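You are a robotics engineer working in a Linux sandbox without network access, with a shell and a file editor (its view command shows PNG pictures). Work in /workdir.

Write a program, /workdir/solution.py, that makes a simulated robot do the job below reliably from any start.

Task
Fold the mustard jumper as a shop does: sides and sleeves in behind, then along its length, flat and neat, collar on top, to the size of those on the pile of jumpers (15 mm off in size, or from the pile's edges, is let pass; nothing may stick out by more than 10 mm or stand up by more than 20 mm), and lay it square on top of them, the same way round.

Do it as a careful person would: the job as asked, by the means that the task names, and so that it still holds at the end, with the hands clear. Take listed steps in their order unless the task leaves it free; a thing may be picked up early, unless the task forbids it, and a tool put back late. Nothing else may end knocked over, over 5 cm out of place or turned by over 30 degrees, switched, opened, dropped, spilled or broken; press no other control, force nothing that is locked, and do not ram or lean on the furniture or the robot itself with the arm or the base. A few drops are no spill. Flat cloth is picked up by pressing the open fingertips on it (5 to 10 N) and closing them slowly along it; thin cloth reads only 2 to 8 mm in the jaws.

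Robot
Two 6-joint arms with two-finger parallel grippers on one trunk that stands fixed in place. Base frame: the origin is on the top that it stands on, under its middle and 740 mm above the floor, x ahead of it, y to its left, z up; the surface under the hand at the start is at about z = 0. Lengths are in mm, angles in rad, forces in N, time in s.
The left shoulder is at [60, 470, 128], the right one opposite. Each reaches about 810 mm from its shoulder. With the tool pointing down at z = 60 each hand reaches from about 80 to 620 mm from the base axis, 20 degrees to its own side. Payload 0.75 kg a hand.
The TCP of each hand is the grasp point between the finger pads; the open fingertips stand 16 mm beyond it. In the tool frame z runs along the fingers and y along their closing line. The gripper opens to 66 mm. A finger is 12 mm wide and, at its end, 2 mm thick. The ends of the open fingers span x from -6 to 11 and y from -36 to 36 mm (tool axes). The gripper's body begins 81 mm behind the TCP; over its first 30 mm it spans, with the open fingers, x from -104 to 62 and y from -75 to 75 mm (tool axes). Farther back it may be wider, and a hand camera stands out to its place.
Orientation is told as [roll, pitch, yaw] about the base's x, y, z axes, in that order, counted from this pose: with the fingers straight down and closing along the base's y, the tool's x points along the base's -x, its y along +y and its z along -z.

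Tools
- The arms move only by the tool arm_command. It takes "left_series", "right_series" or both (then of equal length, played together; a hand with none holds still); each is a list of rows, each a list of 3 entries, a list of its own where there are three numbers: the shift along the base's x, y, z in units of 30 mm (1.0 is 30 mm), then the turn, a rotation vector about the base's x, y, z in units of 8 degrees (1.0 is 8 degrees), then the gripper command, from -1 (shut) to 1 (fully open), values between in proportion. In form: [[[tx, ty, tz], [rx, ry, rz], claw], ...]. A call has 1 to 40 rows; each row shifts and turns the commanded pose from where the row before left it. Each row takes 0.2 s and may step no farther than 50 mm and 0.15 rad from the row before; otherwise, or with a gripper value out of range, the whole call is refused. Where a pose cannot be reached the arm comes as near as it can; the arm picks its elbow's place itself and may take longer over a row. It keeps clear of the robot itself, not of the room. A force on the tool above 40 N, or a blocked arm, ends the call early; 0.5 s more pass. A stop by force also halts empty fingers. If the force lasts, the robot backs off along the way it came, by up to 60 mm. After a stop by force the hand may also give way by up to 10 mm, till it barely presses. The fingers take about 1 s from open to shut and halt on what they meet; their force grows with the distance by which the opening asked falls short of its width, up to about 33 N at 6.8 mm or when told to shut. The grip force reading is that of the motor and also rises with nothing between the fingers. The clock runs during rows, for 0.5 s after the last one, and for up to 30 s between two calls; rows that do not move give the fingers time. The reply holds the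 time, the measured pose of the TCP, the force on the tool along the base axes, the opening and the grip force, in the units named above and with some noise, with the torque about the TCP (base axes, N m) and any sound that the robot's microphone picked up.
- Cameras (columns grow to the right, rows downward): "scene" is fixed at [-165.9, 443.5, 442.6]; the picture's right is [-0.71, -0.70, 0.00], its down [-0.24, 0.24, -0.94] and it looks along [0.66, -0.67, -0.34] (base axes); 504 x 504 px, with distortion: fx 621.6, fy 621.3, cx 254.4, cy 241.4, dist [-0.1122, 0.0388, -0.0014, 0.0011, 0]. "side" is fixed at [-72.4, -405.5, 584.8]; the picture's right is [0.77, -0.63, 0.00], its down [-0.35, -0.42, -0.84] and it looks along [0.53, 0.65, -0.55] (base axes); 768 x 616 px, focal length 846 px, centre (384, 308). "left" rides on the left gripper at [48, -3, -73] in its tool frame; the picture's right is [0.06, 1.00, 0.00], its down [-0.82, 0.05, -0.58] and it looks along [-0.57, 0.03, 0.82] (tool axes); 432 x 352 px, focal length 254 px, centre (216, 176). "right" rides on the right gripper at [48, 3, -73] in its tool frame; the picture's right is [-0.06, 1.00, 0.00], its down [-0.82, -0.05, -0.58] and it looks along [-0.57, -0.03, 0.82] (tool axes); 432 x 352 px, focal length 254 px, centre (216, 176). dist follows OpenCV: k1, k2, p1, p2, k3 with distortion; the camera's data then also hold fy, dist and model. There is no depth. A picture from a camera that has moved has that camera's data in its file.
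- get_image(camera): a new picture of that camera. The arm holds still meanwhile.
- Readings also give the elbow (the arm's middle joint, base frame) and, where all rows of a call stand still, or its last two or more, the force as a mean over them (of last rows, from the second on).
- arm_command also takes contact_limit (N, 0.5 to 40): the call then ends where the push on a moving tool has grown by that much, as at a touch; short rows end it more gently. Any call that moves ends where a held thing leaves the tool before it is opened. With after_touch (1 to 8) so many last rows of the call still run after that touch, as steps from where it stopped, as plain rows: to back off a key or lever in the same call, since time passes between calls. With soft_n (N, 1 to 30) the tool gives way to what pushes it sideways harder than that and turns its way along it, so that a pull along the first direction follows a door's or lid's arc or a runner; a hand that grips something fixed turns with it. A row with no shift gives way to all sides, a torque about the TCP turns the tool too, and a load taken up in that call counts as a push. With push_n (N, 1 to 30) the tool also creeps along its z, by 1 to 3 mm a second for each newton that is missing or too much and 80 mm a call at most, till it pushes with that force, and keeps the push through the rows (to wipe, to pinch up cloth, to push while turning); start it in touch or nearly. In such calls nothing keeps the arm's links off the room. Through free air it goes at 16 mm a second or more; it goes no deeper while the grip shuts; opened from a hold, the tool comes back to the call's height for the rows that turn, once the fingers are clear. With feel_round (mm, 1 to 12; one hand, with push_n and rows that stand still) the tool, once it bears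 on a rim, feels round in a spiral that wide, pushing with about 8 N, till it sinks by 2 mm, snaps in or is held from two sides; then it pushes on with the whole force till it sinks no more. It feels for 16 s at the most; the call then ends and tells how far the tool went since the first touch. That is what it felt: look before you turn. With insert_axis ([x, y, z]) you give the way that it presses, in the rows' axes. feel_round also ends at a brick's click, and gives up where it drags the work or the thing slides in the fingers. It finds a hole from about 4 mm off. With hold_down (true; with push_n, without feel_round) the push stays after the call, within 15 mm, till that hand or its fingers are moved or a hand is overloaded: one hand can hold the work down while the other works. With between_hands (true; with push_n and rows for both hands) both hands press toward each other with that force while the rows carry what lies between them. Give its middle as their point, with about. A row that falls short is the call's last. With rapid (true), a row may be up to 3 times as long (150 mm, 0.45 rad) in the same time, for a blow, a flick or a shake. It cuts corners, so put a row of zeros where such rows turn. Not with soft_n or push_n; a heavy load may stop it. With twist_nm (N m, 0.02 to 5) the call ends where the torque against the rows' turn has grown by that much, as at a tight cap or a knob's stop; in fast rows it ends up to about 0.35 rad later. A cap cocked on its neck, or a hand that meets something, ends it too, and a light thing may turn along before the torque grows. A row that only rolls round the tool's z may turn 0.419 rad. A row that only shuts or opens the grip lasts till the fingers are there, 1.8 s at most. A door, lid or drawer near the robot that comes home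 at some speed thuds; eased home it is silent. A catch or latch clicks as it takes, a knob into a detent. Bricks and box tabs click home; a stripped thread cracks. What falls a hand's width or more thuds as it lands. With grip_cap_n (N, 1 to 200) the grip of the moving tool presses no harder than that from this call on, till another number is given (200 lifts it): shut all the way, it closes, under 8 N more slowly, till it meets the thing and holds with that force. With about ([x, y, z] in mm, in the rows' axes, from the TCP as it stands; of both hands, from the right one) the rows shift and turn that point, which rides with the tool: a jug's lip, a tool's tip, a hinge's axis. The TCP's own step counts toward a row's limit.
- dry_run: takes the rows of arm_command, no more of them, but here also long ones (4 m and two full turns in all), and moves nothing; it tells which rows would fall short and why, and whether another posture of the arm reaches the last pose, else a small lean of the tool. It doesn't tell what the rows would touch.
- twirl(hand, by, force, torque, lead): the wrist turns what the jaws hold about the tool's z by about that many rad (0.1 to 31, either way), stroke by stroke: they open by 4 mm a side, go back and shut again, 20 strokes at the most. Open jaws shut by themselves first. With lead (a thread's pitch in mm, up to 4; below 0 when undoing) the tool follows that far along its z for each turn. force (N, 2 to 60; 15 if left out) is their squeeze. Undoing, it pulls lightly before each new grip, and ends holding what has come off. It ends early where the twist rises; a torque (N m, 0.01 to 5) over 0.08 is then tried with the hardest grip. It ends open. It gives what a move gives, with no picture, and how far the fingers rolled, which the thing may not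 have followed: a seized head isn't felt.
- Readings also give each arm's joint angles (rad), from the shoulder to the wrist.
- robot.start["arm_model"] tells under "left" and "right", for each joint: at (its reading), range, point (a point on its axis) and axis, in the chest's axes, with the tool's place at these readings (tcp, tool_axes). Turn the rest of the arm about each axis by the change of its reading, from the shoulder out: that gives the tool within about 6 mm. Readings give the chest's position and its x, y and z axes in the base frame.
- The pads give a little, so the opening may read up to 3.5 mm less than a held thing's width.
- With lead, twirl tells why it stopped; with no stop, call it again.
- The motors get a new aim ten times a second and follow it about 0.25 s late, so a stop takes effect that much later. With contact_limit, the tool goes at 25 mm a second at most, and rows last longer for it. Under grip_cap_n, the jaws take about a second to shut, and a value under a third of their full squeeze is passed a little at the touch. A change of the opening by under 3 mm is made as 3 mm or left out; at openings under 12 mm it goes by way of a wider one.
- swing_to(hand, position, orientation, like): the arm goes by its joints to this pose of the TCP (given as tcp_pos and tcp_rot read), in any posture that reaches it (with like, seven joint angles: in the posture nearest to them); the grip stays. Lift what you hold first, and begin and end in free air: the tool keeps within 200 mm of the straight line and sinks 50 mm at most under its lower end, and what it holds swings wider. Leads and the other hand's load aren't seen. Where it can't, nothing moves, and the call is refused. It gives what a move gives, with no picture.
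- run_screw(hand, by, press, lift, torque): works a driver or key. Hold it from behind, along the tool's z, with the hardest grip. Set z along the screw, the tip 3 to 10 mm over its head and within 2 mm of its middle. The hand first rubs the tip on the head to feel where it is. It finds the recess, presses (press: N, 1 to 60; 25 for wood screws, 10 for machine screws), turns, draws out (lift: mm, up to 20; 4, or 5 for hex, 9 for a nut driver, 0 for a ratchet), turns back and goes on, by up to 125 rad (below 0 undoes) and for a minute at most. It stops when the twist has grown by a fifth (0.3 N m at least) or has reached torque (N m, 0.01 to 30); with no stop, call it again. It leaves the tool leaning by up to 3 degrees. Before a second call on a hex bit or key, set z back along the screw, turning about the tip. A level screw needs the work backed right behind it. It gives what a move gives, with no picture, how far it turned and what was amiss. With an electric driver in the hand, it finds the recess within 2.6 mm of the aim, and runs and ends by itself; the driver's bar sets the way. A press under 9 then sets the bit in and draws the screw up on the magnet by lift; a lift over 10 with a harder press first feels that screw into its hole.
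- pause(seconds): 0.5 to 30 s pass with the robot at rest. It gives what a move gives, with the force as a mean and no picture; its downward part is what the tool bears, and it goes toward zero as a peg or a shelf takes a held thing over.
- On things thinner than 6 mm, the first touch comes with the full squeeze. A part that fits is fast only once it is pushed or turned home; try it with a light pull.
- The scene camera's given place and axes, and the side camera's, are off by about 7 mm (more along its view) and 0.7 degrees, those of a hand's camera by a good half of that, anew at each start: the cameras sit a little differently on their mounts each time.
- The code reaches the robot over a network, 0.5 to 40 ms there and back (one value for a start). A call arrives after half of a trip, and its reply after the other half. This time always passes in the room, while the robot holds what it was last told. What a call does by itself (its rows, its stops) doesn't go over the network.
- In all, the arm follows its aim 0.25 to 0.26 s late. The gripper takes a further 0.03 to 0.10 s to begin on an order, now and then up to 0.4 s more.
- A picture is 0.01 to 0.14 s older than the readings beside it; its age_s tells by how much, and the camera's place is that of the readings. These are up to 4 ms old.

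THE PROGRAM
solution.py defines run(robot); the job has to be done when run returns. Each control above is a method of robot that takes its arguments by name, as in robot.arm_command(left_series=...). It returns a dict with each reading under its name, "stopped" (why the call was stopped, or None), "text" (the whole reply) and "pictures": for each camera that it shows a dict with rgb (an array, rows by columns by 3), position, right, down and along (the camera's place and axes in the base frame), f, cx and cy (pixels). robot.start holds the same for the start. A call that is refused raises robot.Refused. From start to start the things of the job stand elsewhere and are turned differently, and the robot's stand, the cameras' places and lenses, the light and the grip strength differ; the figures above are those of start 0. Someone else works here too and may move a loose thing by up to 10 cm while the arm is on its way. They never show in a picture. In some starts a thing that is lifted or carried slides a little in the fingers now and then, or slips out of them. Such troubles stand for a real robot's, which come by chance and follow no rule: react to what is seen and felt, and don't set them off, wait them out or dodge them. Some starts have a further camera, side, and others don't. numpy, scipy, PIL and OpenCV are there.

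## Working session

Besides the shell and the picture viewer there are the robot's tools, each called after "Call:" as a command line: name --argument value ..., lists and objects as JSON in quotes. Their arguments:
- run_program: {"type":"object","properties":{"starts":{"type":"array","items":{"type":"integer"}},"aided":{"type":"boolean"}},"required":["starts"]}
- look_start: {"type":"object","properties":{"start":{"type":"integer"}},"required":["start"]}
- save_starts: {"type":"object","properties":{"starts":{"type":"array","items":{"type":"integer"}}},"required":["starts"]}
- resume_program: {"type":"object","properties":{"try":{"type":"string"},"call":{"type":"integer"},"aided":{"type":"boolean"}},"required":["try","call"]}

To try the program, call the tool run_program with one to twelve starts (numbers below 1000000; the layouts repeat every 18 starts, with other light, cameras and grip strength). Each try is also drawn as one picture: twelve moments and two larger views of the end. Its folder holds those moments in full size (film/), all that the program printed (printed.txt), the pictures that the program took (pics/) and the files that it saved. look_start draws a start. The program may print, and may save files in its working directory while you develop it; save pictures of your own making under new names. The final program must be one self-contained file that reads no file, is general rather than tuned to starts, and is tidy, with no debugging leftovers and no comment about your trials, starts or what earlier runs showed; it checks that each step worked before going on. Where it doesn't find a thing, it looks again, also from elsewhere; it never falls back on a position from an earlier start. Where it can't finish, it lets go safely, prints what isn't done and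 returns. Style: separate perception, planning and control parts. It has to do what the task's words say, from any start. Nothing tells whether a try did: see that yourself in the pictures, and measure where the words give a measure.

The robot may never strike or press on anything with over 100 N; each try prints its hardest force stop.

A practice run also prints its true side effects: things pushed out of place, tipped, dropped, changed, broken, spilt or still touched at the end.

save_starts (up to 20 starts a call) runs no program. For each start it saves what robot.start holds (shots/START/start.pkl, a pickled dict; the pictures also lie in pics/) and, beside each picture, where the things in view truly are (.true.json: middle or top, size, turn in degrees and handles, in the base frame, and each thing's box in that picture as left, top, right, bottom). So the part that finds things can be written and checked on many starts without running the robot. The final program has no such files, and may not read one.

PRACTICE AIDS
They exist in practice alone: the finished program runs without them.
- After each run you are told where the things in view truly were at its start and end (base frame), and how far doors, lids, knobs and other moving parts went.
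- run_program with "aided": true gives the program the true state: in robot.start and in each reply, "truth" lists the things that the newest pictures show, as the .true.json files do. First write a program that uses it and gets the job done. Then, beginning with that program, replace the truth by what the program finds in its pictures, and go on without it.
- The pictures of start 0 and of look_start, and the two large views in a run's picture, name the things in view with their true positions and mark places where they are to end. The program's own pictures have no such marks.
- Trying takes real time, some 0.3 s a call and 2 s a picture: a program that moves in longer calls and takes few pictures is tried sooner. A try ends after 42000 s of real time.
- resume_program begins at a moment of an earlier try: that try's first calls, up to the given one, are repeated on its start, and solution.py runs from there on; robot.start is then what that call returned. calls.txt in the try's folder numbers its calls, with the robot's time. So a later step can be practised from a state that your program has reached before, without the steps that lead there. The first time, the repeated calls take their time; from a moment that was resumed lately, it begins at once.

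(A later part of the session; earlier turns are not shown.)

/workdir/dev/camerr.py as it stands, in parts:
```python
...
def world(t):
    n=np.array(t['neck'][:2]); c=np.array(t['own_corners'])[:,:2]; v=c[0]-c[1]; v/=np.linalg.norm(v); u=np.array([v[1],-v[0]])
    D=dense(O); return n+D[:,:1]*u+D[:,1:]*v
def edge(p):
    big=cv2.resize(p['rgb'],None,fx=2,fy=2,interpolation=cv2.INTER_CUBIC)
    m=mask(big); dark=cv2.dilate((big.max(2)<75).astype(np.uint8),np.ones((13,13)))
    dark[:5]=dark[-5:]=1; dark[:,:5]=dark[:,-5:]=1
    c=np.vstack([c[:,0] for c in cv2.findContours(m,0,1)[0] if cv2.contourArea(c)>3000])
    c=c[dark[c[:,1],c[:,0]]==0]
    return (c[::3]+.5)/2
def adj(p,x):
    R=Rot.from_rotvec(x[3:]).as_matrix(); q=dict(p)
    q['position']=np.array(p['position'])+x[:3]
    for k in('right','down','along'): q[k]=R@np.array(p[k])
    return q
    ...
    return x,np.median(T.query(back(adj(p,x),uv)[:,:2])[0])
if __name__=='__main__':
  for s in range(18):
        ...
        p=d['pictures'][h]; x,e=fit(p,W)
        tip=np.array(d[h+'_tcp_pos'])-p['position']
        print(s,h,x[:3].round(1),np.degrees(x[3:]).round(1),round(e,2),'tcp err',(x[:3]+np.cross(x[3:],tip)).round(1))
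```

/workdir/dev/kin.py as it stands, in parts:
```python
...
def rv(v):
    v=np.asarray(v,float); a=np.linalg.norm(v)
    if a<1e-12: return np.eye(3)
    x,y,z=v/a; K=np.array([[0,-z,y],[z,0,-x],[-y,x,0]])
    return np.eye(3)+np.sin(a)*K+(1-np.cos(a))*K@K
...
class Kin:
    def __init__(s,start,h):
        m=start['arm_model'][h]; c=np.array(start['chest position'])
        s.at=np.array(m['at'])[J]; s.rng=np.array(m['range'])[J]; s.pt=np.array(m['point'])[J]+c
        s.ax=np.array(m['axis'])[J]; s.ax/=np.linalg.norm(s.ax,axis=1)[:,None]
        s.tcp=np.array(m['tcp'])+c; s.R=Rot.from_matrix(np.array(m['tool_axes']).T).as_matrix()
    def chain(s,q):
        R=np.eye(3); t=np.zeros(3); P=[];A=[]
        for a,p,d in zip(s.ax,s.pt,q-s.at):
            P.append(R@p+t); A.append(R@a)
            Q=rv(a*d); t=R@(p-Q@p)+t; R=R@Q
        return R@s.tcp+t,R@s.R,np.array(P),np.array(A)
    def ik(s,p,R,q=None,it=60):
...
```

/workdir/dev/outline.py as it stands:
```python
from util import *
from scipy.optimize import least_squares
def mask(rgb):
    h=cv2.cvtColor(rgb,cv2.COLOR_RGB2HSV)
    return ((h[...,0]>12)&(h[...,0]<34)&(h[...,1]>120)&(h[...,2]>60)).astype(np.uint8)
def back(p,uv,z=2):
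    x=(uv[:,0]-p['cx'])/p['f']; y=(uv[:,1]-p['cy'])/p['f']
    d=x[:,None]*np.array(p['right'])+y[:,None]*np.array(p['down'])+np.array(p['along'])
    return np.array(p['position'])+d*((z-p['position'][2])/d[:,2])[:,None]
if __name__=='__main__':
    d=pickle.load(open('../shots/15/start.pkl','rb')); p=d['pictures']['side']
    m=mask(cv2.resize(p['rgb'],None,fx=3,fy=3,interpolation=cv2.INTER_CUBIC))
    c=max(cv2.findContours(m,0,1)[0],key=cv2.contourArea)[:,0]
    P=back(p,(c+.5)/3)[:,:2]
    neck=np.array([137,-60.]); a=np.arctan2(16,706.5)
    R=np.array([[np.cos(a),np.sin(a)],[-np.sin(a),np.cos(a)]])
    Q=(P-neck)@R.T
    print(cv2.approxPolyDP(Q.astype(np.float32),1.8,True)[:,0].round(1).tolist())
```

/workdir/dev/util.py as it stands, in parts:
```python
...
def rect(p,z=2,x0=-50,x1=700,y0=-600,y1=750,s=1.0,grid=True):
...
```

```bash
cd /workdir; for r in runs/00[5-8]*; do tail -1 $r/printed.txt; stat -c '%y' $r/start.pkl; done; grep -v mustard runs/005*/printed.txt | cut -c1-150 | head -60
```

```text
108.57003617286682
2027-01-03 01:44:28.686415197 +0000
109.67313551902771
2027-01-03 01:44:28.966835150 +0000
104.31944441795349
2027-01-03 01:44:28.608884724 +0000
107.91904807090759
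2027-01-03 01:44:28.266415179 +0000
runs/005_start0/printed.txt: t 7.0 stop None | l [458.6, 110.0, 222.7] cmd [461. 108. 222.] rot [0.344, -0.197, -1.69] F [-3.3, 3.6, -2.3] gap 66.0 gf
runs/005_start0/printed.txt: t 10.9 stop None | l [293.1, 283.0, 164.5] cmd [292. 283. 163.] rot [-0.402, 0.235, -0.208] F [3.5, -1.5, 0.9] gap 66.0 g
runs/005_start0/printed.txt: t 14.5 stop None | l [244.9, -38.8, 296.5] cmd [245. -42. 295.] rot [-0.55, 0.091, 1.232] F [-1.7, 7.1, -3.6] gap 66.0 gf
runs/005_start0/printed.txt: t 16.3 stop None | l [271.8, -76.1, 247.2] cmd [273. -77. 245.] rot [-0.632, -0.016, 0.782] F [0.4, -1.9, 1.6] gap 66.0 g
runs/005_start0/printed.txt: t 19.4 stop None | l [217.5, 211.1, 185.7] cmd [216. 211. 181.] rot [-0.404, 0.03, 0.784] F [2.1, -3.1, -0.1] gap 66.0 gf
runs/005_start0/printed.txt: t 22.8 stop None | l [217.7, 18.9, 160.4] cmd [217.  13. 158.] rot [-0.231, -0.033, -0.634] F [-1.2, 4.5, -1.5] gap 66.0 
runs/005_start0/printed.txt: t 25.5 stop None | l [410.1, 151.3, 113.5] cmd [414. 150. 109.] rot [-0.599, 0.18, -0.085] F [-3.6, 1.2, -0.5] gap 66.0 g
runs/005_start0/printed.txt: t 29.1 stop None | l [243.5, 102.7, 150.4] cmd [244. 101. 146.] rot [0.077, -0.154, 1.187] F [-1.3, 4.3, -2.2] gap 66.0 g
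runs/005_start0/printed.txt: t 33.2 stop None | l [389.9, 240.2, 214.1] cmd [393. 239. 215.] rot [0.065, 0.103, -0.666] F [-2.9, 1.6, -2.4] gap 66.0 g
runs/005_start0/printed.txt: t 37.8 stop None | l [433.2, 125.9, 141.8] cmd [434. 124. 140.] rot [0.37, 0.459, 1.501] F [1.8, -1.0, 1.4] gap 66.0 gf 0
runs/005_start0/printed.txt: t 41.7 stop None | l [303.0, 272.6, 99.4] cmd [303. 270.  96.] rot [-0.291, 0.012, -0.18] F [2.4, -2.1, -0.1] gap 66.0 gf
runs/005_start0/printed.txt: t 44.5 stop None | l [230.9, 159.1, 124.0] cmd [232. 155. 125.] rot [-0.335, 0.48, 0.682] F [2.3, -2.1, -0.1] gap 66.0 gf
runs/005_start0/printed.txt: t 47.2 stop None | l [193.5, 5.7, 139.9] cmd [196.   0. 136.] rot [0.126, -0.065, 0.124] F [-1.3, 6.0, -1.4] gap 66.0 gf 
runs/005_start0/printed.txt: t 49.4 stop None | l [218.8, 87.5, 110.5] cmd [220.  86. 112.] rot [-0.377, 0.299, 0.298] F [2.3, -3.8, -0.9] gap 66.0 gf
runs/005_start0/printed.txt: t 51.7 stop None | l [282.2, -32.4, 269.5] cmd [278. -35. 268.] rot [-0.683, 0.14, 0.482] F [-2.2, 3.9, -1.5] gap 66.0 gf
runs/005_start0/printed.txt: t 54.9 stop None | l [325.6, 236.3, 137.9] cmd [326. 235. 128.] rot [-0.756, 0.112, -0.435] F [0.5, -0.3, 1.3] gap 66.0 g
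runs/005_start0/printed.txt: t 58.6 stop None | l [253.0, 116.8, 193.9] cmd [254. 111. 201.] rot [-0.04, 0.646, 1.344] F [-0.6, 0.3, -2.2] gap 66.0 gf
runs/005_start0/printed.txt: t 61.6 stop None | l [458.4, -43.3, 111.1] cmd [461. -52. 112.] rot [-0.355, 0.382, 1.557] F [-4.6, 5.0, -1.0] gap 66.0 g
runs/005_start0/printed.txt: t 64.5 stop None | l [227.5, 98.2, 169.0] cmd [225.  98. 171.] rot [-0.181, 0.571, 1.269] F [1.9, -2.3, -0.2] gap 66.0 gf
runs/005_start0/printed.txt: t 70.3 stop None | l [405.2, 243.7, 132.5] cmd [408. 239. 129.] rot [-0.421, 0.105, -1.679] F [-4.4, 3.2, -0.9] gap 66.0 
runs/005_start0/printed.txt: t 74.2 stop None | l [276.9, 174.5, 222.2] cmd [274. 173. 224.] rot [-0.189, 0.0, -0.005] F [3.2, -2.2, 1.2] gap 66.0 gf 
runs/005_start0/printed.txt: t 77.8 stop None | l [388.8, 41.0, 187.8] cmd [391.  35. 186.] rot [-0.255, 0.156, 1.538] F [-3.1, 4.4, -2.8] gap 66.0 gf
runs/005_start0/printed.txt: t 85.3 stop None | r [241.2, -32.4, 206.4] cmd [247. -32. 209.] rot [0.211, -0.089, 0.065] F [-1.2, -4.6, -1.0] gap 66.0 
runs/005_start0/printed.txt: t 87.1 stop None | r [232.1, -116.9, 187.2] cmd [ 235. -123.  195.] rot [0.105, -0.004, 0.456] F [1.4, 3.6, 0.5] gap 66.0
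runs/005_start0/printed.txt: t 89.4 stop None | r [244.8, -80.7, 220.9] cmd [249. -83. 220.] rot [-0.229, 0.244, -0.278] F [-2.4, -4.7, -2.8] gap 66.0
runs/005_start0/printed.txt: t 93.6 stop None | r [409.9, -302.7, 167.7] cmd [ 415. -303.  176.] rot [-0.384, 0.154, 1.528] F [2.6, 2.6, 0.3] gap 66.0
runs/005_start0/printed.txt: t 97.1 stop None | r [242.5, -138.7, 175.9] cmd [ 247. -139.  183.] rot [0.616, -0.049, 0.37] F [3.1, 1.8, 0.8] gap 66.0 
runs/005_start0/printed.txt: t 100.7 stop None | r [313.8, -80.4, 323.1] cmd [316. -81. 324.] rot [0.496, 0.487, -1.033] F [-2.7, -2.6, -2.3] gap 66.0
runs/005_start0/printed.txt: t 104.8 stop None | r [406.7, -121.7, 188.9] cmd [ 412. -122.  190.] rot [0.274, -0.079, 0.714] F [-2.1, -1.4, -0.6] gap 
runs/005_start0/printed.txt: t 109.2 stop None | r [267.6, -96.5, 208.4] cmd [ 269. -100.  218.] rot [-0.045, 0.324, -1.208] F [3.1, 2.8, 0.4] gap 66.
runs/005_start0/printed.txt: t 113.7 stop None | r [233.0, -340.3, 129.9] cmd [ 237. -341.  128.] rot [0.342, -0.227, 0.857] F [2.4, 1.5, 0.1] gap 66.
runs/005_start0/printed.txt: t 117.1 stop None | r [184.4, 2.7, 166.8] cmd [187.   4. 165.] rot [-0.072, 0.051, 0.114] F [-1.7, -4.4, -2.2] gap 66.0 g
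runs/005_start0/printed.txt: t 119.0 stop None | r [221.9, -113.0, 211.7] cmd [ 227. -115.  218.] rot [0.272, -0.131, -0.237] F [0.9, 4.4, 0.5] gap 66
runs/005_start0/printed.txt: t 121.4 stop None | r [239.7, -294.8, 164.4] cmd [ 240. -298.  162.] rot [0.493, -0.168, 0.424] F [2.1, 1.7, 0.2] gap 66.
runs/005_start0/printed.txt: t 124.7 stop None | r [466.7, -339.8, 241.5] cmd [ 474. -341.  242.] rot [-0.3, 0.049, 1.672] F [-3.7, -1.1, -1.0] gap 66
runs/005_start0/printed.txt: t 129.3 stop None | r [217.5, -156.8, 290.6] cmd [ 215. -161.  295.] rot [0.405, 0.527, -0.138] F [3.5, 1.4, 1.2] gap 66.
runs/005_start0/printed.txt: t 131.7 stop None | r [252.7, -193.2, 219.0] cmd [ 254. -196.  217.] rot [0.007, -0.176, -0.189] F [1.3, 1.1, 1.7] gap 66
runs/005_start0/printed.txt: t 133.8 stop None | r [338.9, -53.1, 229.9] cmd [342. -56. 229.] rot [0.075, 0.368, -0.436] F [-3.3, -4.5, -2.9] gap 66.0
runs/005_start0/printed.txt: t 136.2 stop None | r [224.1, -141.4, 170.8] cmd [ 225. -142.  176.] rot [0.082, -0.209, 0.147] F [2.0, 2.6, 2.0] gap 66.
runs/005_start0/printed.txt: t 139.5 stop None | r [323.0, -326.7, 295.1] cmd [ 327. -328.  291.] rot [-0.017, -0.079, 1.512] F [-2.1, -1.1, -2.7] gap
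runs/005_start0/printed.txt: t 145.5 stop None | r [450.1, -74.4, 169.8] cmd [452. -73. 172.] rot [0.155, 0.555, -1.316] F [-3.6, -2.7, -0.5] gap 66.0
runs/005_start0/printed.txt: t 150.6 stop None | r [184.4, -64.0, 299.1] cmd [183. -70. 313.] rot [-0.005, 0.084, 1.014] F [0.5, 0.9, -1.2] gap 66.0 g
runs/005_start0/printed.txt: t 155.6 stop None | r [382.5, -16.0, 257.6] cmd [386. -19. 257.] rot [0.279, 0.019, -1.285] F [-0.9, -1.6, 0.1] gap 66.0 
runs/005_start0/printed.txt: t 160.3 stop None | r [179.6, -149.2, 262.8] cmd [ 182. -155.  264.] rot [-0.29, -0.118, 0.925] F [1.3, 3.4, 0.5] gap 66.
runs/005_start0/printed.txt:108.57003617286682
runs/005_start1/printed.txt: t 6.7 stop None | l [457.9, 109.7, 221.1] cmd [461. 108. 222.] rot [0.339, -0.192, -1.689] F [-3.0, 4.0, -1.9] gap 66.0 g
runs/005_start1/printed.txt: t 10.6 stop None | l [294.0, 280.0, 163.9] cmd [292. 283. 163.] rot [-0.401, 0.239, -0.208] F [3.3, -0.8, -0.7] gap 66.0 
runs/005_start1/printed.txt: t 14.2 stop None | l [243.9, -41.0, 295.9] cmd [245. -42. 295.] rot [-0.552, 0.094, 1.236] F [-1.7, 5.1, -2.6] gap 66.0 g
runs/005_start1/printed.txt: t 15.9 stop None | l [272.7, -77.7, 245.1] cmd [273. -77. 245.] rot [-0.63, -0.023, 0.779] F [0.1, -1.7, 2.3] gap 66.0 gf
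runs/005_start1/printed.txt: t 19.1 stop None | l [213.1, 210.9, 183.0] cmd [216. 211. 181.] rot [-0.403, 0.032, 0.776] F [1.3, -2.0, 0.8] gap 66.0 gf
runs/005_start1/printed.txt: t 22.4 stop None | l [216.4, 16.1, 161.5] cmd [217.  13. 158.] rot [-0.228, -0.033, -0.635] F [-1.9, 3.3, -1.5] gap 66.0 
runs/005_start1/printed.txt: t 25.2 stop None | l [409.6, 149.9, 110.9] cmd [414. 150. 109.] rot [-0.595, 0.18, -0.087] F [-2.6, 1.8, 0.8] gap 66.0 gf
runs/005_start1/printed.txt: t 28.7 stop None | l [244.4, 102.4, 149.7] cmd [244. 101. 146.] rot [0.075, -0.152, 1.183] F [-1.6, 3.7, -1.2] gap 66.0 g
runs/005_start1/printed.txt: t 32.8 stop None | l [391.1, 239.9, 216.1] cmd [393. 239. 215.] rot [0.066, 0.105, -0.666] F [-2.7, 1.6, -2.5] gap 66.0 g
runs/005_start1/printed.txt: t 37.4 stop None | l [432.2, 124.0, 140.5] cmd [434. 124. 140.] rot [0.37, 0.456, 1.501] F [2.1, -0.2, 1.4] gap 66.0 gf 0
runs/005_start1/printed.txt: t 41.3 stop None | l [302.0, 272.7, 96.1] cmd [303. 270.  96.] rot [-0.286, 0.009, -0.188] F [2.6, -1.2, -0.2] gap 66.0 g
runs/005_start1/printed.txt: t 44.1 stop None | l [232.2, 158.0, 122.4] cmd [232. 155. 125.] rot [-0.335, 0.484, 0.681] F [3.2, -2.0, 0.1] gap 66.0 gf
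runs/005_start1/printed.txt: t 46.8 stop None | l [193.7, 3.4, 136.6] cmd [196.   0. 136.] rot [0.127, -0.063, 0.127] F [-0.2, 5.4, -0.7] gap 66.0 gf 
runs/005_start1/printed.txt: t 48.9 stop None | l [217.9, 88.4, 108.3] cmd [220.  86. 112.] rot [-0.373, 0.297, 0.297] F [1.9, -2.9, -1.2] gap 66.0 gf
runs/005_start1/printed.txt: t 51.3 stop None | l [279.9, -30.6, 267.8] cmd [278. -35. 268.] rot [-0.682, 0.141, 0.483] F [-2.0, 4.0, -2.1] gap 66.0 g
```

```bash
cd /workdir/dev; cat > armfit.py <<'EOF'
from camerr import *
from kin import *
from lib0 import rpy2R
import sys
from scipy.ndimage import distance_transform_edt, map_coordinates
np.set_printoptions(linewidth=200,suppress=True,precision=2)
def sdf(W):
    m=np.zeros((2000,2400),np.uint8); P=((W-[-100,-600])*2)[:,::-1]
    cv2.fillPoly(m,[np.round(P*16).astype(np.int32)],1,shift=4)
    D=(distance_transform_edt(1-m)-distance_transform_edt(m))/2
    D=cv2.GaussianBlur(D,(0,0),1.5)
    return lambda X: map_coordinates(D,((X-[-100,-600])*2).T,order=1,mode='nearest')
def load(run,h):
    st=pickle.load(open(run+'/start.pkl','rb')); K=Kin(st,h); V=[]; qp=K.at
    for f in sorted(glob.glob(f'{run}/*_cal_{h}.pkl')):
        d=pickle.load(open(f,'rb')); p=d['pic']; r=d['r']; q=np.array(r[h+'_joint angles'])[J]
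        t,R,P,A=K.chain(q)
        tau=np.zeros(6); ms=[(P[1]+P[2])/2,(P[2]+P[4])/2,t-R[:,2]*110+R[:,0]*10]; 
        for j in range(6):
            for k,(c,m) in enumerate(zip(ms,(.8,.8,.9))):
                if j<=(1,3,5)[k]: tau[j]+=A[j]@np.cross((c-P[j])/1000,[0,0,-9.8*m])
        try: uv=edge(p)
        except Exception: qp=q; continue
        if len(uv)>30: V.append(dict(p=p,uv=uv[::2],q=q,P=P,A=A,R=R,t=t,tau=tau,dir=np.sign(q-qp),dq=q-qp,fk=np.array(r[h+'_tcp_pos'])-t))
        qp=q
    tr=[t for t in st['truth'] if 'must' in t['name']][0]
    return V,sdf(world(tr))
def corr(v,dq,mount):
    c=v['p']['position']; w=dq@v['A']; d=dq@np.cross(v['A'],c-v['P'])
    return np.r_[d+v['R']@mount[:3],w+v['R']@mount[3:]]
def res(v,x,S):
    q=adj(v['p'],x); X=back(q,v['uv']); return S(X[:,:2])*250/np.linalg.norm(X-q['position'],axis=1)
def model(v,x):
    dq=x[:6]+x[12:18]*v['tau']+x[18:24]*v['dir']+x[27:33]*np.tanh(v['tau']/.03)+x[33:39]*(v['q']-v['qm'])
    c=corr(v,dq,x[6:12]); c[:3]+=x[24:27]; return c
def solve(V,S,sig):
    qm=np.mean([v['q'] for v in V],0)
    for v in V: v['qm']=qm
    on=sig>0; z=np.zeros(on.sum())
    def full(z): x=np.zeros(len(sig)); x[on]=z*sig[on]; return x
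    for sc in(8,1):
        z=least_squares(lambda z:np.concatenate([res(v,model(v,full(z)),S) for v in V]+[z]),z,loss='soft_l1',f_scale=sc,max_nfev=15).x
    x=full(z); return x,np.array([np.sqrt(np.mean(np.minimum(res(v,model(v,x),S)**2,100))) for v in V])
if __name__=='__main__':
  for run in sorted(glob.glob('../runs/005*'))[:3]:
    for h in('left','right'):
        V,S=load(run,h); print(run,h,len(V),'fk diff',np.abs([v['fk'] for v in V]).max(0))
        base=np.r_[[.04]*6,[4]*3,[.01]*3,np.zeros(27)]
        for name,idx in(('off',[]),('sag',[13,14,16]),('sag+dir',[13,14,16,*range(18,24)]),('all',list(range(12,39)))):
            sig=base.copy(); sig[idx]=.02
            if name=='all': sig[24:27]=3
            x,e=solve(V,S,sig); print(' ',name,'rms',e.mean().round(2),e.max().round(2),'off',np.degrees(x[:6]),'mount',x[6:9],np.degrees(x[9:12]))
            if name=='all': print('     sag',np.degrees(x[12:18]),'dir',np.degrees(x[18:24]),'base',x[24:27],'gsign',np.degrees(x[27:33]),'gain',np.degrees(x[33:]))
EOF
time python3 armfit.py
```

```text
../runs/005_start0 left 22 fk diff [0.57 0.58 0.86]
  off rms 1.46 4.98 off [-0.    0.09 -0.39 -0.17  0.45  3.8 ] mount [ 3.29  0.65 -2.41] [ 0.25  0.1  -0.33]
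  sag rms 1.42 4.96 off [-0.04  0.76  0.4  -0.07  0.73  3.69] mount [ 3.3   1.07 -3.35] [ 0.35  0.01 -0.4 ]
  sag+dir rms 1.4 4.95 off [-0.04  0.71  0.35 -0.06  0.75  3.74] mount [ 3.32  0.69 -3.46] [ 0.31 -0.02 -0.34]
  all rms 1.35 5.0 off [ 0.18  1.84 -0.31  0.03  0.81  4.01] mount [ 4.22 -0.01 -4.53] [ 0.25 -0.09 -0.23]
     sag [ 0.   -0.36  0.04  0.41  0.02 -6.54] dir [0.04 0.   0.05 0.02 0.02 0.05] base [ 4.18 -0.76 -1.86] gsign [ 0.    0.38 -0.08 -0.02 -0.08  0.3 ] gain [ 0.29  2.42  0.17  0.38  0.13 -0.01]
../runs/005_start0 right 22 fk diff [0.45 0.42 0.84]
  off rms 1.33 4.83 off [-0.51 -0.12 -0.29  1.07  0.53 -0.88] mount [0.7  0.81 0.16] [-0.39 -0.01 -0.14]
  sag rms 1.33 4.83 off [-0.51 -0.33  0.38  1.06  0.47 -0.93] mount [0.52 0.6  0.43] [-0.44  0.05 -0.09]
  sag+dir rms 1.31 4.79 off [-0.55  0.02  0.61  1.11  0.51 -0.82] mount [ 0.44  0.56 -0.62] [-0.45  0.04 -0.2 ]
  all rms 1.25 4.55 off [-0.51 -1.34  0.58  1.12  1.12 -0.8 ] mount [-0.03  1.53 -5.85] [-0.27 -0.1  -0.1 ]
     sag [-0.    0.28 -0.39 -1.75 -0.83  1.98] dir [ 0.02  0.06 -0.04  0.04  0.07  0.1 ] base [ 1.44  0.18 -6.94] gsign [-0.   -0.3   0.14  0.03  0.08 -0.02] gain [ 0.26 -1.06  0.63 -0.66  0.18 -0.12]
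../runs/005_start1 left 22 fk diff [0.57 0.44 1.05]
  off rms 1.24 3.17 off [ 0.42  0.23 -0.29 -1.8   0.57  0.78] mount [ 5.83 -0.44 -0.9 ] [-0.66 -0.2   0.7 ]
  sag rms 1.17 3.17 off [ 0.4   1.1  -0.22 -1.75  0.84  0.33] mount [ 6.17 -0.05 -1.8 ] [-0.51 -0.28  0.28]
  sag+dir rms 1.16 3.18 off [ 0.38  0.99 -0.26 -1.74  0.84  0.2 ] mount [ 6.23 -0.13 -1.9 ] [-0.51 -0.25  0.15]
  all rms 1.02 3.17 off [ 0.53  1.17  0.53 -1.71  0.88  0.09] mount [ 7.55 -0.7  -3.87] [-0.56 -0.37 -0.1 ]
     sag [ 0.   -0.35  0.04 -0.01 -0.12 -1.62] dir [-0.   -0.    0.03 -0.02  0.02  0.05] base [ 6.91 -5.11 -3.81] gsign [-0.    0.27  0.13 -0.09 -0.05  0.11] gain [ 0.46  2.36 -0.14 -0.11 -0.19  0.03]
../runs/005_start1 right 22 fk diff [0.55 0.38 1.41]
  off rms 1.53 2.56 off [-1.22  0.45 -1.21  2.    3.42 -2.97] mount [-0.74 -0.5  -0.07] [-0.7  -0.48  0.01]
  sag rms 1.39 1.76 off [-1.29  1.71 -1.3   2.13  3.82 -3.01] mount [ 0.84 -0.72 -0.58] [-0.69 -0.76 -0.01]
  sag+dir rms 1.34 1.74 off [-1.27  1.51 -0.81  2.07  3.9  -2.86] mount [ 0.19 -1.25 -1.18] [-0.79 -0.69 -0.16]
  all rms 1.14 1.55 off [-0.87 -1.33  1.63  2.2   4.28 -2.55] mount [ 0.31  0.67 -5.54] [-0.53 -0.7  -0.21]
     sag [-0.    0.23 -0.74 -1.89 -0.94  0.03] dir [ 0.02  0.07 -0.01  0.02  0.1   0.06] base [ 9.49  1.58 -8.42] gsign [ 0.   -0.3   0.35  0.03  0.08 -0.05] gain [ 0.23 -1.25  0.08 -1.07 -0.51 -0.05]
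../runs/005_start3 left 22 fk diff [0.67 0.73 1.04]
  off rms 1.15 3.17 off [-0.89 -0.11  0.15  2.52 -0.23 -2.43] mount [ 0.71 -0.72  1.6 ] [0.04 0.23 0.35]
  sag rms 1.12 3.03 off [-0.91  0.08  0.61  2.58 -0.11 -2.68] mount [ 0.66 -0.73  1.29] [0.06 0.15 0.11]
  sag+dir rms 1.12 3.03 off [-0.93 -0.07  0.51  2.59 -0.08 -2.56] mount [ 0.77 -0.88  1.38] [0.04 0.15 0.21]
  all rms 1.06 3.05 off [-0.82  0.66  0.42  2.61  0.12 -2.37] mount [ 1.16 -1.57 -0.61] [-0.07  0.05  0.28]
     sag [-0.   -0.29  0.06 -0.18 -0.81 -8.05] dir [-0.01  0.01  0.05  0.   -0.    0.07] base [ 3.68 -2.28 -6.02] gsign [ 0.    0.16  0.11 -0.05 -0.06  0.4 ] gain [ 0.35  1.98 -0.26 -0.06 -0.41 -0.  ]
../runs/005_start3 right 22 fk diff [0.81 0.75 0.94]
  off rms 1.54 2.58 off [-0.34  0.59 -0.74 -1.33  2.54  0.22] mount [-2.53  0.01  3.92] [ 0.25  0.35 -0.18]
  sag rms 1.28 2.28 off [-0.41  2.17 -1.21 -1.17  3.1   0.97] mount [-0.41 -0.5   3.82] [ 0.33 -0.05 -0.99]
  sag+dir rms 1.2 2.34 off [-0.36  1.86 -0.77 -1.28  3.23  0.64] mount [-0.97 -0.84  3.39] [ 0.19  0.05 -0.65]
  all rms 0.97 2.27 off [ 0.12 -1.06  0.94 -1.16  3.    0.4 ] mount [-0.43  0.74  0.56] [ 0.23  0.1  -0.11]
     sag [-0.    0.24 -0.32 -1.6  -0.71  4.42] dir [-0.    0.01 -0.02  0.01  0.05  0.05] base [10.66  1.41 -2.31] gsign [-0.   -0.25  0.22  0.02  0.04 -0.18] gain [ 0.24 -1.11  0.27 -1.   -0.14 -0.  ]
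real	0m23.503s
user	0m38.904s
sys	0m1.084s
```

```bash
cd /workdir/dev; cat > core.py <<'EOF'
import numpy as np, cv2, pickle, time, os
from scipy.spatial.transform import Rotation as Rot
from scipy.optimize import least_squares
from kin import Kin, rv, J
import camerr, armfit
np.set_printoptions(linewidth=200,suppress=True,precision=1)
R0=np.diag([-1.,1,-1]); TIP=np.array([2.5,0,16.]); UP=np.array([0,0,1.])
HANDS=('left','right')
def rpy2R(r): return Rot.from_euler('xyz',r).as_matrix()@R0
def logR(R): return Rot.from_matrix(R).as_rotvec()
def unit(v): v=np.asarray(v,float); return v/np.linalg.norm(v)
def p3(p,z): return np.array([p[0],p[1],z],float)
def down(yaw=0,lean=(0,0)):
    l=np.radians(lean); return rv([l[1],-l[0],0])@rv([0,0,np.radians(yaw)])@R0
def tool(yaw,pitch=0,roll=0):
    """deg. yaw: heading of the housing side; pitch: fingers point toward the heading; roll: fingers point to its left"""
    return rv([0,0,np.radians(yaw)])@rv([np.radians(roll),0,0])@rv([0,-np.radians(pitch),0])@R0
LOG=open('log.txt','a',buffering=1)
def log(*a): print(*a,file=LOG)
def torques(t,R,P,A):
    tau=np.zeros(6); ms=[(P[1]+P[2])/2,(P[2]+P[4])/2,t-R[:,2]*110+R[:,0]*10]
    for j in range(6):
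        for k,(c,m) in enumerate(zip(ms,(.8,.8,.9))):
            if j<=(1,3,5)[k]: tau[j]+=A[j]@np.cross((c-P[j])/1000,[0,0,-9.8*m])
    return tau
class Arm:
    def __init__(s,start,h):
        s.h=h; s.K=Kin(start,h); s.x=np.zeros(39); s.g=1.
    def dq(s,q):
        t,R,P,A=s.K.chain(q); return s.x[:6]+s.x[12:18]*torques(t,R,P,A)
    def read(s,r):
        s.q=np.array(r[s.h+'_joint angles'])[J]; s.rp=np.array(r[s.h+'_tcp_pos']); s.rR=rpy2R(r[s.h+'_tcp_rot'])
        t,R,_,_=s.K.chain(s.q); t2,R2,_,_=s.K.chain(s.q+s.dq(s.q))
        s.R=R2@R.T@s.rR; s.tcp=s.rp+t2-t; s.p=s.tcp+s.R@TIP
        s.gap=r[s.h+'_finger_gap']; s.F=np.array(r[s.h+'_force'])
    def toread(s,p,R,q):
        qt,e=s.K.ik(p-R@TIP,R,q+s.dq(q)); q=qt-s.dq(qt); t,Q,_,_=s.K.chain(q); return t,Q,q,e
class Bot:
    def __init__(s,robot,ck=None):
        s.robot=robot
        if ck: s.__dict__.update(pickle.load(open(ck,'rb'))); s.take(robot.start); return
        s.arm={h:Arm(robot.start,h) for h in HANDS}; s.calls=0; s.n=0; s.take(robot.start); s.truth=robot.start.get('truth'); s.mem={}
        for h in HANDS: s.sync(h)
    def save(s,name):
        pickle.dump({k:v for k,v in s.__dict__.items() if k not in('robot','r')},open(f'ck_{name}.pk','wb')); log('CHECKPOINT',name,s.calls)
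    def take(s,r):
        s.r=r
        if 'left_tcp_pos' in r:
            for a in s.arm.values(): a.read(r)
    def sync(s,h):
        a=s.arm[h]; a.cp,a.cR=a.rp.copy(),a.rR.copy(); a.aim=(a.p.copy(),a.R.copy()); a.bias=np.zeros(3); a.rbias=np.zeros(3)
    def log(s,tag,hs=HANDS):
        log(tag,'t',s.r.get('t'),*[f"| {h[0]} {a.p} aim {a.aim[0]} rerr {np.degrees(logR(a.aim[1]@a.R.T))} F {a.F} gap {a.gap}" for h in hs for a in [s.arm[h]]])
    def send(s,**kw):
        s.calls+=1; s.take(s.robot.arm_command(**kw))
        if s.r['stopped']: log('STOP',s.r['stopped'])
        for l in s.r['text'].split('\n'):
            if not l.startswith(('t:','left_','right_','chest','left joints','right joints','stopped in')): log('   TEXT',l)
    def rows(s,paths,grips=None,**kw):
        n=len(next(iter(paths.values()))); cmds={}
        for h,P in paths.items():
            a=s.arm[h]; q=a.q; C=[]
            for p,R in P:
                t,Q,q,e=a.toread(p,R,q)
                if e>2: log('UNREACHABLE',h,p,round(e,1),np.round(q,2).tolist())
                C.append((t+a.bias,rv(a.rbias)@Q))
            cmds[h]=C
        for i0 in range(0,n,40):
            args={}
            for h,C in cmds.items():
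                a=s.arm[h]; rows=[]
                for i in range(i0,min(n,i0+40)):
                    if grips and h in grips: a.g=float(grips[h][i] if np.ndim(grips[h]) else grips[h])
                    d=C[i][0]-a.cp; w=logR(C[i][1]@a.cR.T)
                    d*=min(1,49/max(np.linalg.norm(d),1e-9)); w*=min(1,.148/max(np.linalg.norm(w),1e-9))
                    if np.linalg.norm(d)<.3 and np.linalg.norm(w)<.002: d*=0; w*=0
                    rows.append([(d/30).tolist(),(w/np.radians(8)).tolist(),a.g]); a.cp=a.cp+d; a.cR=rv(w)@a.cR; a.aim=paths[h][i]
                args[h+'_series']=rows
            s.send(**args,**kw)
            bad=[h for h in paths if s.r['stopped'] or np.linalg.norm(s.arm[h].cp-s.arm[h].rp)>45]
            if bad:
                s.log('RESYNC',bad)
                for h in bad: s.sync(h)
                return False
        return True
    def move(s,tg,step=35,rstep=.13,grips=None,hold=0,**kw):
        ways={}
        for h,W in tg.items():
            if isinstance(W,tuple): W=[W]
            L=[s.arm[h].aim]
            for p,R in W: L.append((np.array(p,float) if p is not None else L[-1][0],R if R is not None else L[-1][1]))
            ways[h]=L
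        m=len(next(iter(ways.values()))); paths={h:[] for h in ways}
        for k in range(1,m):
            n=max([1]+[int(np.ceil(max(np.linalg.norm(L[k][0]-L[k-1][0])/step,np.linalg.norm(logR(L[k][1]@L[k-1][1].T))/rstep)-1e-6)) for L in ways.values()])
            for h,L in ways.items():
                w=logR(L[k][1]@L[k-1][1].T)
                paths[h]+=[(L[k-1][0]+(L[k][0]-L[k-1][0])*i/n,rv(w*i/n)@L[k-1][1]) for i in range(1,n+1)]
        for h in paths: paths[h]+=[paths[h][-1]]*hold
        return s.rows(paths,grips,**kw)
    def settle(s,hs,tol=1.5,n=3,z=True):
        for _ in range(n):
            go=[]
            for h in hs:
                a=s.arm[h]; e=(a.aim[0]-a.p)*[1,1,z]; w=logR(a.aim[1]@a.R.T)
                if np.linalg.norm(e)>tol or np.linalg.norm(w)>.03:
                    a.bias=np.clip(a.bias+(a.aim[0]-a.R@TIP-a.tcp)*[1,1,z],-15,15); a.rbias=np.clip(a.rbias+.7*w,-.06,.06); go.append(h)
            if not go: return
            s.rows({h:[s.arm[h].aim] for h in go})
    def grip(s,hs,mm,n=3,**kw):
        g=mm/33-1
        return s.rows({h:[s.arm[h].aim]*n for h in hs},{h:np.linspace(s.arm[h].g,g,n+1)[1:] for h in hs},**kw)
    def pic(s,c):
        s.calls+=1; r=s.robot.get_image(camera=c); p=dict(r['pictures'][c]); s.truth=r.get('truth')
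        if c in HANDS:
            a=s.arm[c]; t,R,P,A=a.K.chain(a.q); v=dict(p=p,q=a.q,P=P,A=A,R=R,t=t,tau=torques(t,R,P,A),dir=0,qm=a.q); s.view=v
            p=camerr.adj(p,armfit.model(v,a.x))
        return p
    def snap(s,tag,cams=('side',)):
        for c in cams:
            p=s.pic(c); pickle.dump(dict(pic=p,truth=s.truth,tips={h:(a.p,a.R) for h,a in s.arm.items()}),open(f'{s.n:02d}_{tag}_{c}.pkl','wb'))
        for t in s.truth or []:
            if 'must' in t['name']: log('  truth',tag,{k:v for k,v in t.items() if k not in('name','box')})
        s.n+=1; return p
    def calibrate(s):
        tr=[t for t in s.truth if 'must' in t['name']][0]; S=armfit.sdf(camerr.world(tr))
        n=np.array(tr['neck'][:2]); c=np.array(tr['own_corners'])[:,:2]; v=unit(c[0]-c[1]); u=np.array([v[1],-v[0]])
        s.mem['frame']=(n,u,v); cx,cy=n+u*180
        V={h:[] for h in HANDS}
        for (x,y,z),(yaw,pitch,roll) in (((-90,150,260),(0,-15,-15)),((-70,230,230),(-60,0,0)),((20,260,150),(-90,15,0)),((70,150,200),(-120,-10,15)),((-130,120,170),(10,20,-20)),((-60,130,250),(50,-20,-20))):
            s.move({h:((cx+x,sg*y+cy*.5,z),tool(sg*yaw,pitch,sg*roll)) for h,sg in zip(HANDS,(1,-1))},step=45,hold=1)
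            for h in HANDS:
                s.pic(h); vw=s.view
                try: vw['uv']=camerr.edge(vw['p'])[::2]; V[h].append(vw)
                except Exception: pass
        sig=np.r_[[.04]*6,[4]*3,[.01]*3,np.zeros(27)]; sig[[13,14,16]]=.004
        for h in HANDS:
            x,e=armfit.solve(V[h],S,sig); s.arm[h].x=x; log(h,np.degrees(x[:6]),x[6:9],np.degrees(x[12:18]),e)
            s.arm[h].read(s.r); s.sync(h)
    def W(s,u,v,z=0):
        n,a,b=s.mem['frame']; return p3(n+a*u+b*v,z)
    def heading(s): a=s.mem['frame'][1]; return np.degrees(np.arctan2(a[1],a[0]))
    def pinch(s,tg,opening=40,depth=10,n=6,z0=0,snap=None):
        hs=list(tg)
        s.move({h:(p3(p,z0+45),R) for h,(p,R) in tg.items()},grips={h:opening/33-1 for h in hs},step=45)
        s.move({h:(p3(p,z0+14),R) for h,(p,R) in tg.items()},step=16); s.settle(hs); s.log('over',hs)
        s.move({h:(p3(p,z0-depth),R) for h,(p,R) in tg.items()},step=8); s.log('pressed',hs)
        if snap: s.snap('pressed',snap)
        s.grip(hs,0,n); s.log('shut',hs)
        if snap: s.snap('shut',snap)
        for h in hs: a=s.arm[h]; a.aim=(p3(a.aim[0],z0+2),a.aim[1])
    def park(s,hs=HANDS):
        s.move({h:[(p3(s.arm[h].aim[0],max(150,s.arm[h].aim[0][2])),None),((270,300 if h=='left' else -300,220),tool(0))] for h in hs},step=45)
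    def top(s,tag,h='left',u=180,v=0,d=330):
        sg=1 if h=='left' else -1
        R=tool(-sg*90+s.heading(),-12,0); al=R@np.array([-.57,0,.82]); c=s.W(u,v+sg*20)-al*d
        s.move({h:(c-R@np.array([48,0,-73])+R@TIP,R)},grips={h:1},step=45,hold=1); return s.snap(tag,(h,))
def arc(a,b,h,n=10,z0=4,z1=8):
    return [p3(a+(b-a)*(1-np.cos(t))/2,z0+(z1-z0)*t/np.pi+h*np.sin(t)) for t in np.linspace(0,np.pi,n+1)[1:]]
def variant(robot):
    return int(os.getcwd().split('start')[-1].split('_')[0])
EOF
cat > sheet.py <<'EOF'
import sys,glob,pickle,cv2,numpy as np,os
from util import rect
runs=sorted(sum([glob.glob(f'/workdir/runs/{r}*') for r in sys.argv[1].split(',')],[]))
pat=sys.argv[2] if len(sys.argv)>2 else '*'
cols=int(sys.argv[3]) if len(sys.argv)>3 else 3
TW=int(sys.argv[4]) if len(sys.argv)>4 else 1600
W=TW//cols; H=int(W*.8); ims=[]
for run in runs:
  for f in sorted(sum([glob.glob(f'{run}/{p}.pkl') for p in pat.split(',')],[])):
    d=pickle.load(open(f,'rb')); p=d['pic']; im=p['rgb']
    if ('side' in f or 'scene' in f) and not os.environ.get('FULL'):
        h=cv2.cvtColor(im,cv2.COLOR_RGB2HSV); m=((h[...,0]>14)&(h[...,0]<32)&(h[...,1]>140)&(h[...,2]>70)).astype(np.uint8)
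        n,l,st,_=cv2.connectedComponentsWithStats(m); k=[i for i in range(1,n) if st[i,4]>.1*st[1:,4].max()]
        if k:
            x,y,w,hh=cv2.boundingRect(np.isin(l,k).astype(np.uint8)); im=im[max(0,y-40):y+hh+20,max(0,x-30):x+w+30]
    if '_top' in f and os.environ.get('RECT'):
        x0,x1,y0,y1=map(float,os.environ['RECT'].split(',')); im=rect(p,z=float(os.environ.get('Z',5)),x0=x0,x1=x1,y0=y0,y1=y1,s=min(W/(y1-y0),H/(x1-x0)))
    k=min(W/im.shape[1],H/im.shape[0]); im=cv2.resize(im,None,fx=k,fy=k,interpolation=cv2.INTER_AREA if k<1 else cv2.INTER_CUBIC)
    c=np.zeros((H,W,3),np.uint8); c[:im.shape[0],:im.shape[1]]=im[:H,:W]
    cv2.putText(c,run.split('start')[-1]+' '+os.path.basename(f)[:-4],(4,H-6),0,.5,(255,0,255),1); ims.append(c)
while len(ims)%cols: ims.append(np.zeros((H,W,3),np.uint8))
cv2.imwrite('/tmp/s.png',np.vstack([np.hstack(ims[i:i+cols]) for i in range(0,len(ims),cols)])[:,:,::-1])
EOF
cd ..; cat > solution.py <<'EOF'
import sys; sys.path.insert(0,'/workdir/dev')
from core import *
def run(robot):
    b=Bot(robot); T=time.time(); k=variant(robot)
    b.calibrate(); b.park(); b.save('cal'); H=b.heading(); L='left'
    def fold(pick,place,h,yaw0,yaw1,opening=40,roll=0,tag='',pitch=0,n=12):
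        b.pinch({L:(b.W(*pick),tool(H+yaw0,pitch))},opening,snap=(L,))
        P=arc(b.W(*pick),b.W(*place),h,n)
        way=[(p,tool(H+yaw0+(yaw1-yaw0)*(i+1)/n,pitch,roll*(i+1)/n)) for i,p in enumerate(P)]
        b.move({L:way[:n//2]}); b.snap(tag+'mid'); b.move({L:way[n//2:]}); b.log('laid',[L]); b.snap(tag+'laid')
        b.grip([L],25); b.move({L:(p3(P[-1],120),None)}); b.top(tag+'top'); b.snap(tag+'end')
    if k==15:  # sleeve across, then hem corner
        fold((262,364),(262,-150),220,-40,-140,30,0,'sl',pitch=0)
        fold((340,128),(340,54),30,0,0,30,0,'hem',pitch=15)
    if k==6:   # sleeve diagonal first, then one hand at the middle of the side
        fold((262,364),(335,5),190,-40,62,30,0,'sl')
        fold((200,150),(200,32),50,0,0,30,0,'side')
    if k==9:  # hem corner first, then shoulder
        fold((335,128),(335,54),30,0,0,30,0,'hem',pitch=10)
        fold((36,140),(36,42),42,-60,-120,30,0,'sh')
    if k==7:  # two hands
        tg={'left':((320,130),tool(H,25)),'right':((40,135),tool(H+45,20))}
        b.pinch({h:(b.W(*p),R) for h,(p,R) in tg.items()},30,snap=HANDS)
        way={h:[(q,None) for q in arc(b.W(*p),b.W(p[0],182-p[1]),38,10)] for h,(p,R) in tg.items()}
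        b.move({h:w[:5] for h,w in way.items()}); b.snap('mid'); b.move({h:w[5:] for h,w in way.items()}); b.snap('laid')
        b.grip(HANDS,25); b.park(); b.top('top'); b.snap('end')
    log('real',time.time()-T)
EOF
```

```text
(no output)
```

Call:
run_program --starts '[15,6,9,7]' --aided true

```text
start 15: the program ran to its end; ended at 63 s after 54 calls; force stops 0; side effects: none; picture: runs/006_start15/film.png
truly, at the start (base frame, mm): mustard jumper middle [320.0, -56.0, 2.0], its own corners (two of the hem, then the upper outer ends) [[413.0, 299.0, 6.0], [429.0, -407.0, 6.0], [182.0, -223.0, 1.0], [175.0, 105.0, 1.0]], the middle of its top edge [137.0, -60.0, 2.0], 100% lying open
truly, at the end (base frame, mm): mustard jumper middle [330.0, -96.0, 5.0], its own corners (two of the hem, then the upper outer ends) [[375.0, -119.0, 10.0], [424.0, -407.0, 6.0], [190.0, -212.0, 1.0], [230.0, 87.0, 23.0]], the middle of its top edge [150.0, -47.0, 2.0], 81% lying open

start 6: the program ran to its end; ended at 79 s after 55 calls; force stops 0; side effects: none; picture: runs/006_start6/film.png
truly, at the start (base frame, mm): mustard jumper middle [367.0, -50.0, 2.0], its own corners (two of the hem, then the upper outer ends) [[468.0, 303.0, 6.0], [468.0, -403.0, 6.0], [225.0, -214.0, 1.0], [225.0, 114.0, 1.0]], the middle of its top edge [184.0, -50.0, 2.0], 100% lying open; folded blue jumper middle [336.0, 478.0, 64.0], turned 111.0 degrees; folded red jumper middle [333.0, 465.0, 38.0], turned 112.0 degrees; folded green jumper middle [340.0, 462.0, 13.0], turned 110.0 degrees
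truly, at the end (base frame, mm): mustard jumper middle [383.0, -97.0, 6.0], its own corners (two of the hem, then the upper outer ends) [[504.0, 6.0, 11.0], [465.0, -402.0, 6.0], [226.0, -208.0, 1.0], [295.0, 15.0, 39.0]], the middle of its top edge [203.0, -41.0, 2.0], 77% lying open; folded blue jumper middle [336.0, 478.0, 64.0], turned 111.0 degrees; folded red jumper middle [333.0, 465.0, 38.0], turned 112.0 degrees

start 9: the program ran to its end; ended at 56 s after 53 calls; force stops 1, the hardest at 45 N; side effects: none; picture: runs/006_start9/film.png
truly, at the start (base frame, mm): mustard jumper middle [317.0, 0.0, 2.0], its own corners (two of the hem, then the upper outer ends) [[418.0, 353.0, 6.0], [418.0, -353.0, 6.0], [175.0, -164.0, 1.0], [175.0, 164.0, 1.0]], the middle of its top edge [134.0, 0.0, 2.0], 100% lying open; folded blue jumper middle [299.0, 556.0, 64.0], turned 97.0 degrees; folded red jumper middle [295.0, 545.0, 38.0], turned 98.0 degrees; folded green jumper middle [302.0, 543.0, 13.0], turned 95.0 degrees
truly, at the end (base frame, mm): mustard jumper middle [324.0, 0.0, 3.0], its own corners (two of the hem, then the upper outer ends) [[417.0, 356.0, 6.0], [416.0, -354.0, 6.0], [184.0, -160.0, 1.0], [200.0, 162.0, 1.0]], the middle of its top edge [143.0, 5.0, 2.0], 98% lying open

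start 7: the program ran to its end; ended at 41 s after 39 calls; force stops 0; side effects: none; picture: runs/006_start7/film.png
truly, at the start (base frame, mm): mustard jumper middle [406.0, -65.0, 2.0], its own corners (two of the hem, then the upper outer ends) [[511.0, 287.0, 6.0], [503.0, -419.0, 6.0], [263.0, -228.0, 1.0], [266.0, 101.0, 1.0]], the middle of its top edge [223.0, -63.0, 2.0], 100% lying open; folded blue jumper middle [449.0, 564.0, 64.0], turned 107.0 degrees; folded red jumper middle [446.0, 550.0, 38.0], turned 108.0 degrees; folded green jumper middle [453.0, 546.0, 13.0], turned 105.0 degrees
truly, at the end (base frame, mm): mustard jumper middle [393.0, -80.0, 4.0], its own corners (two of the hem, then the upper outer ends) [[457.0, 237.0, 6.0], [495.0, -409.0, 6.0], [257.0, -216.0, 1.0], [257.0, 7.0, 10.0]], the middle of its top edge [219.0, -57.0, 2.0], 87% lying open
```

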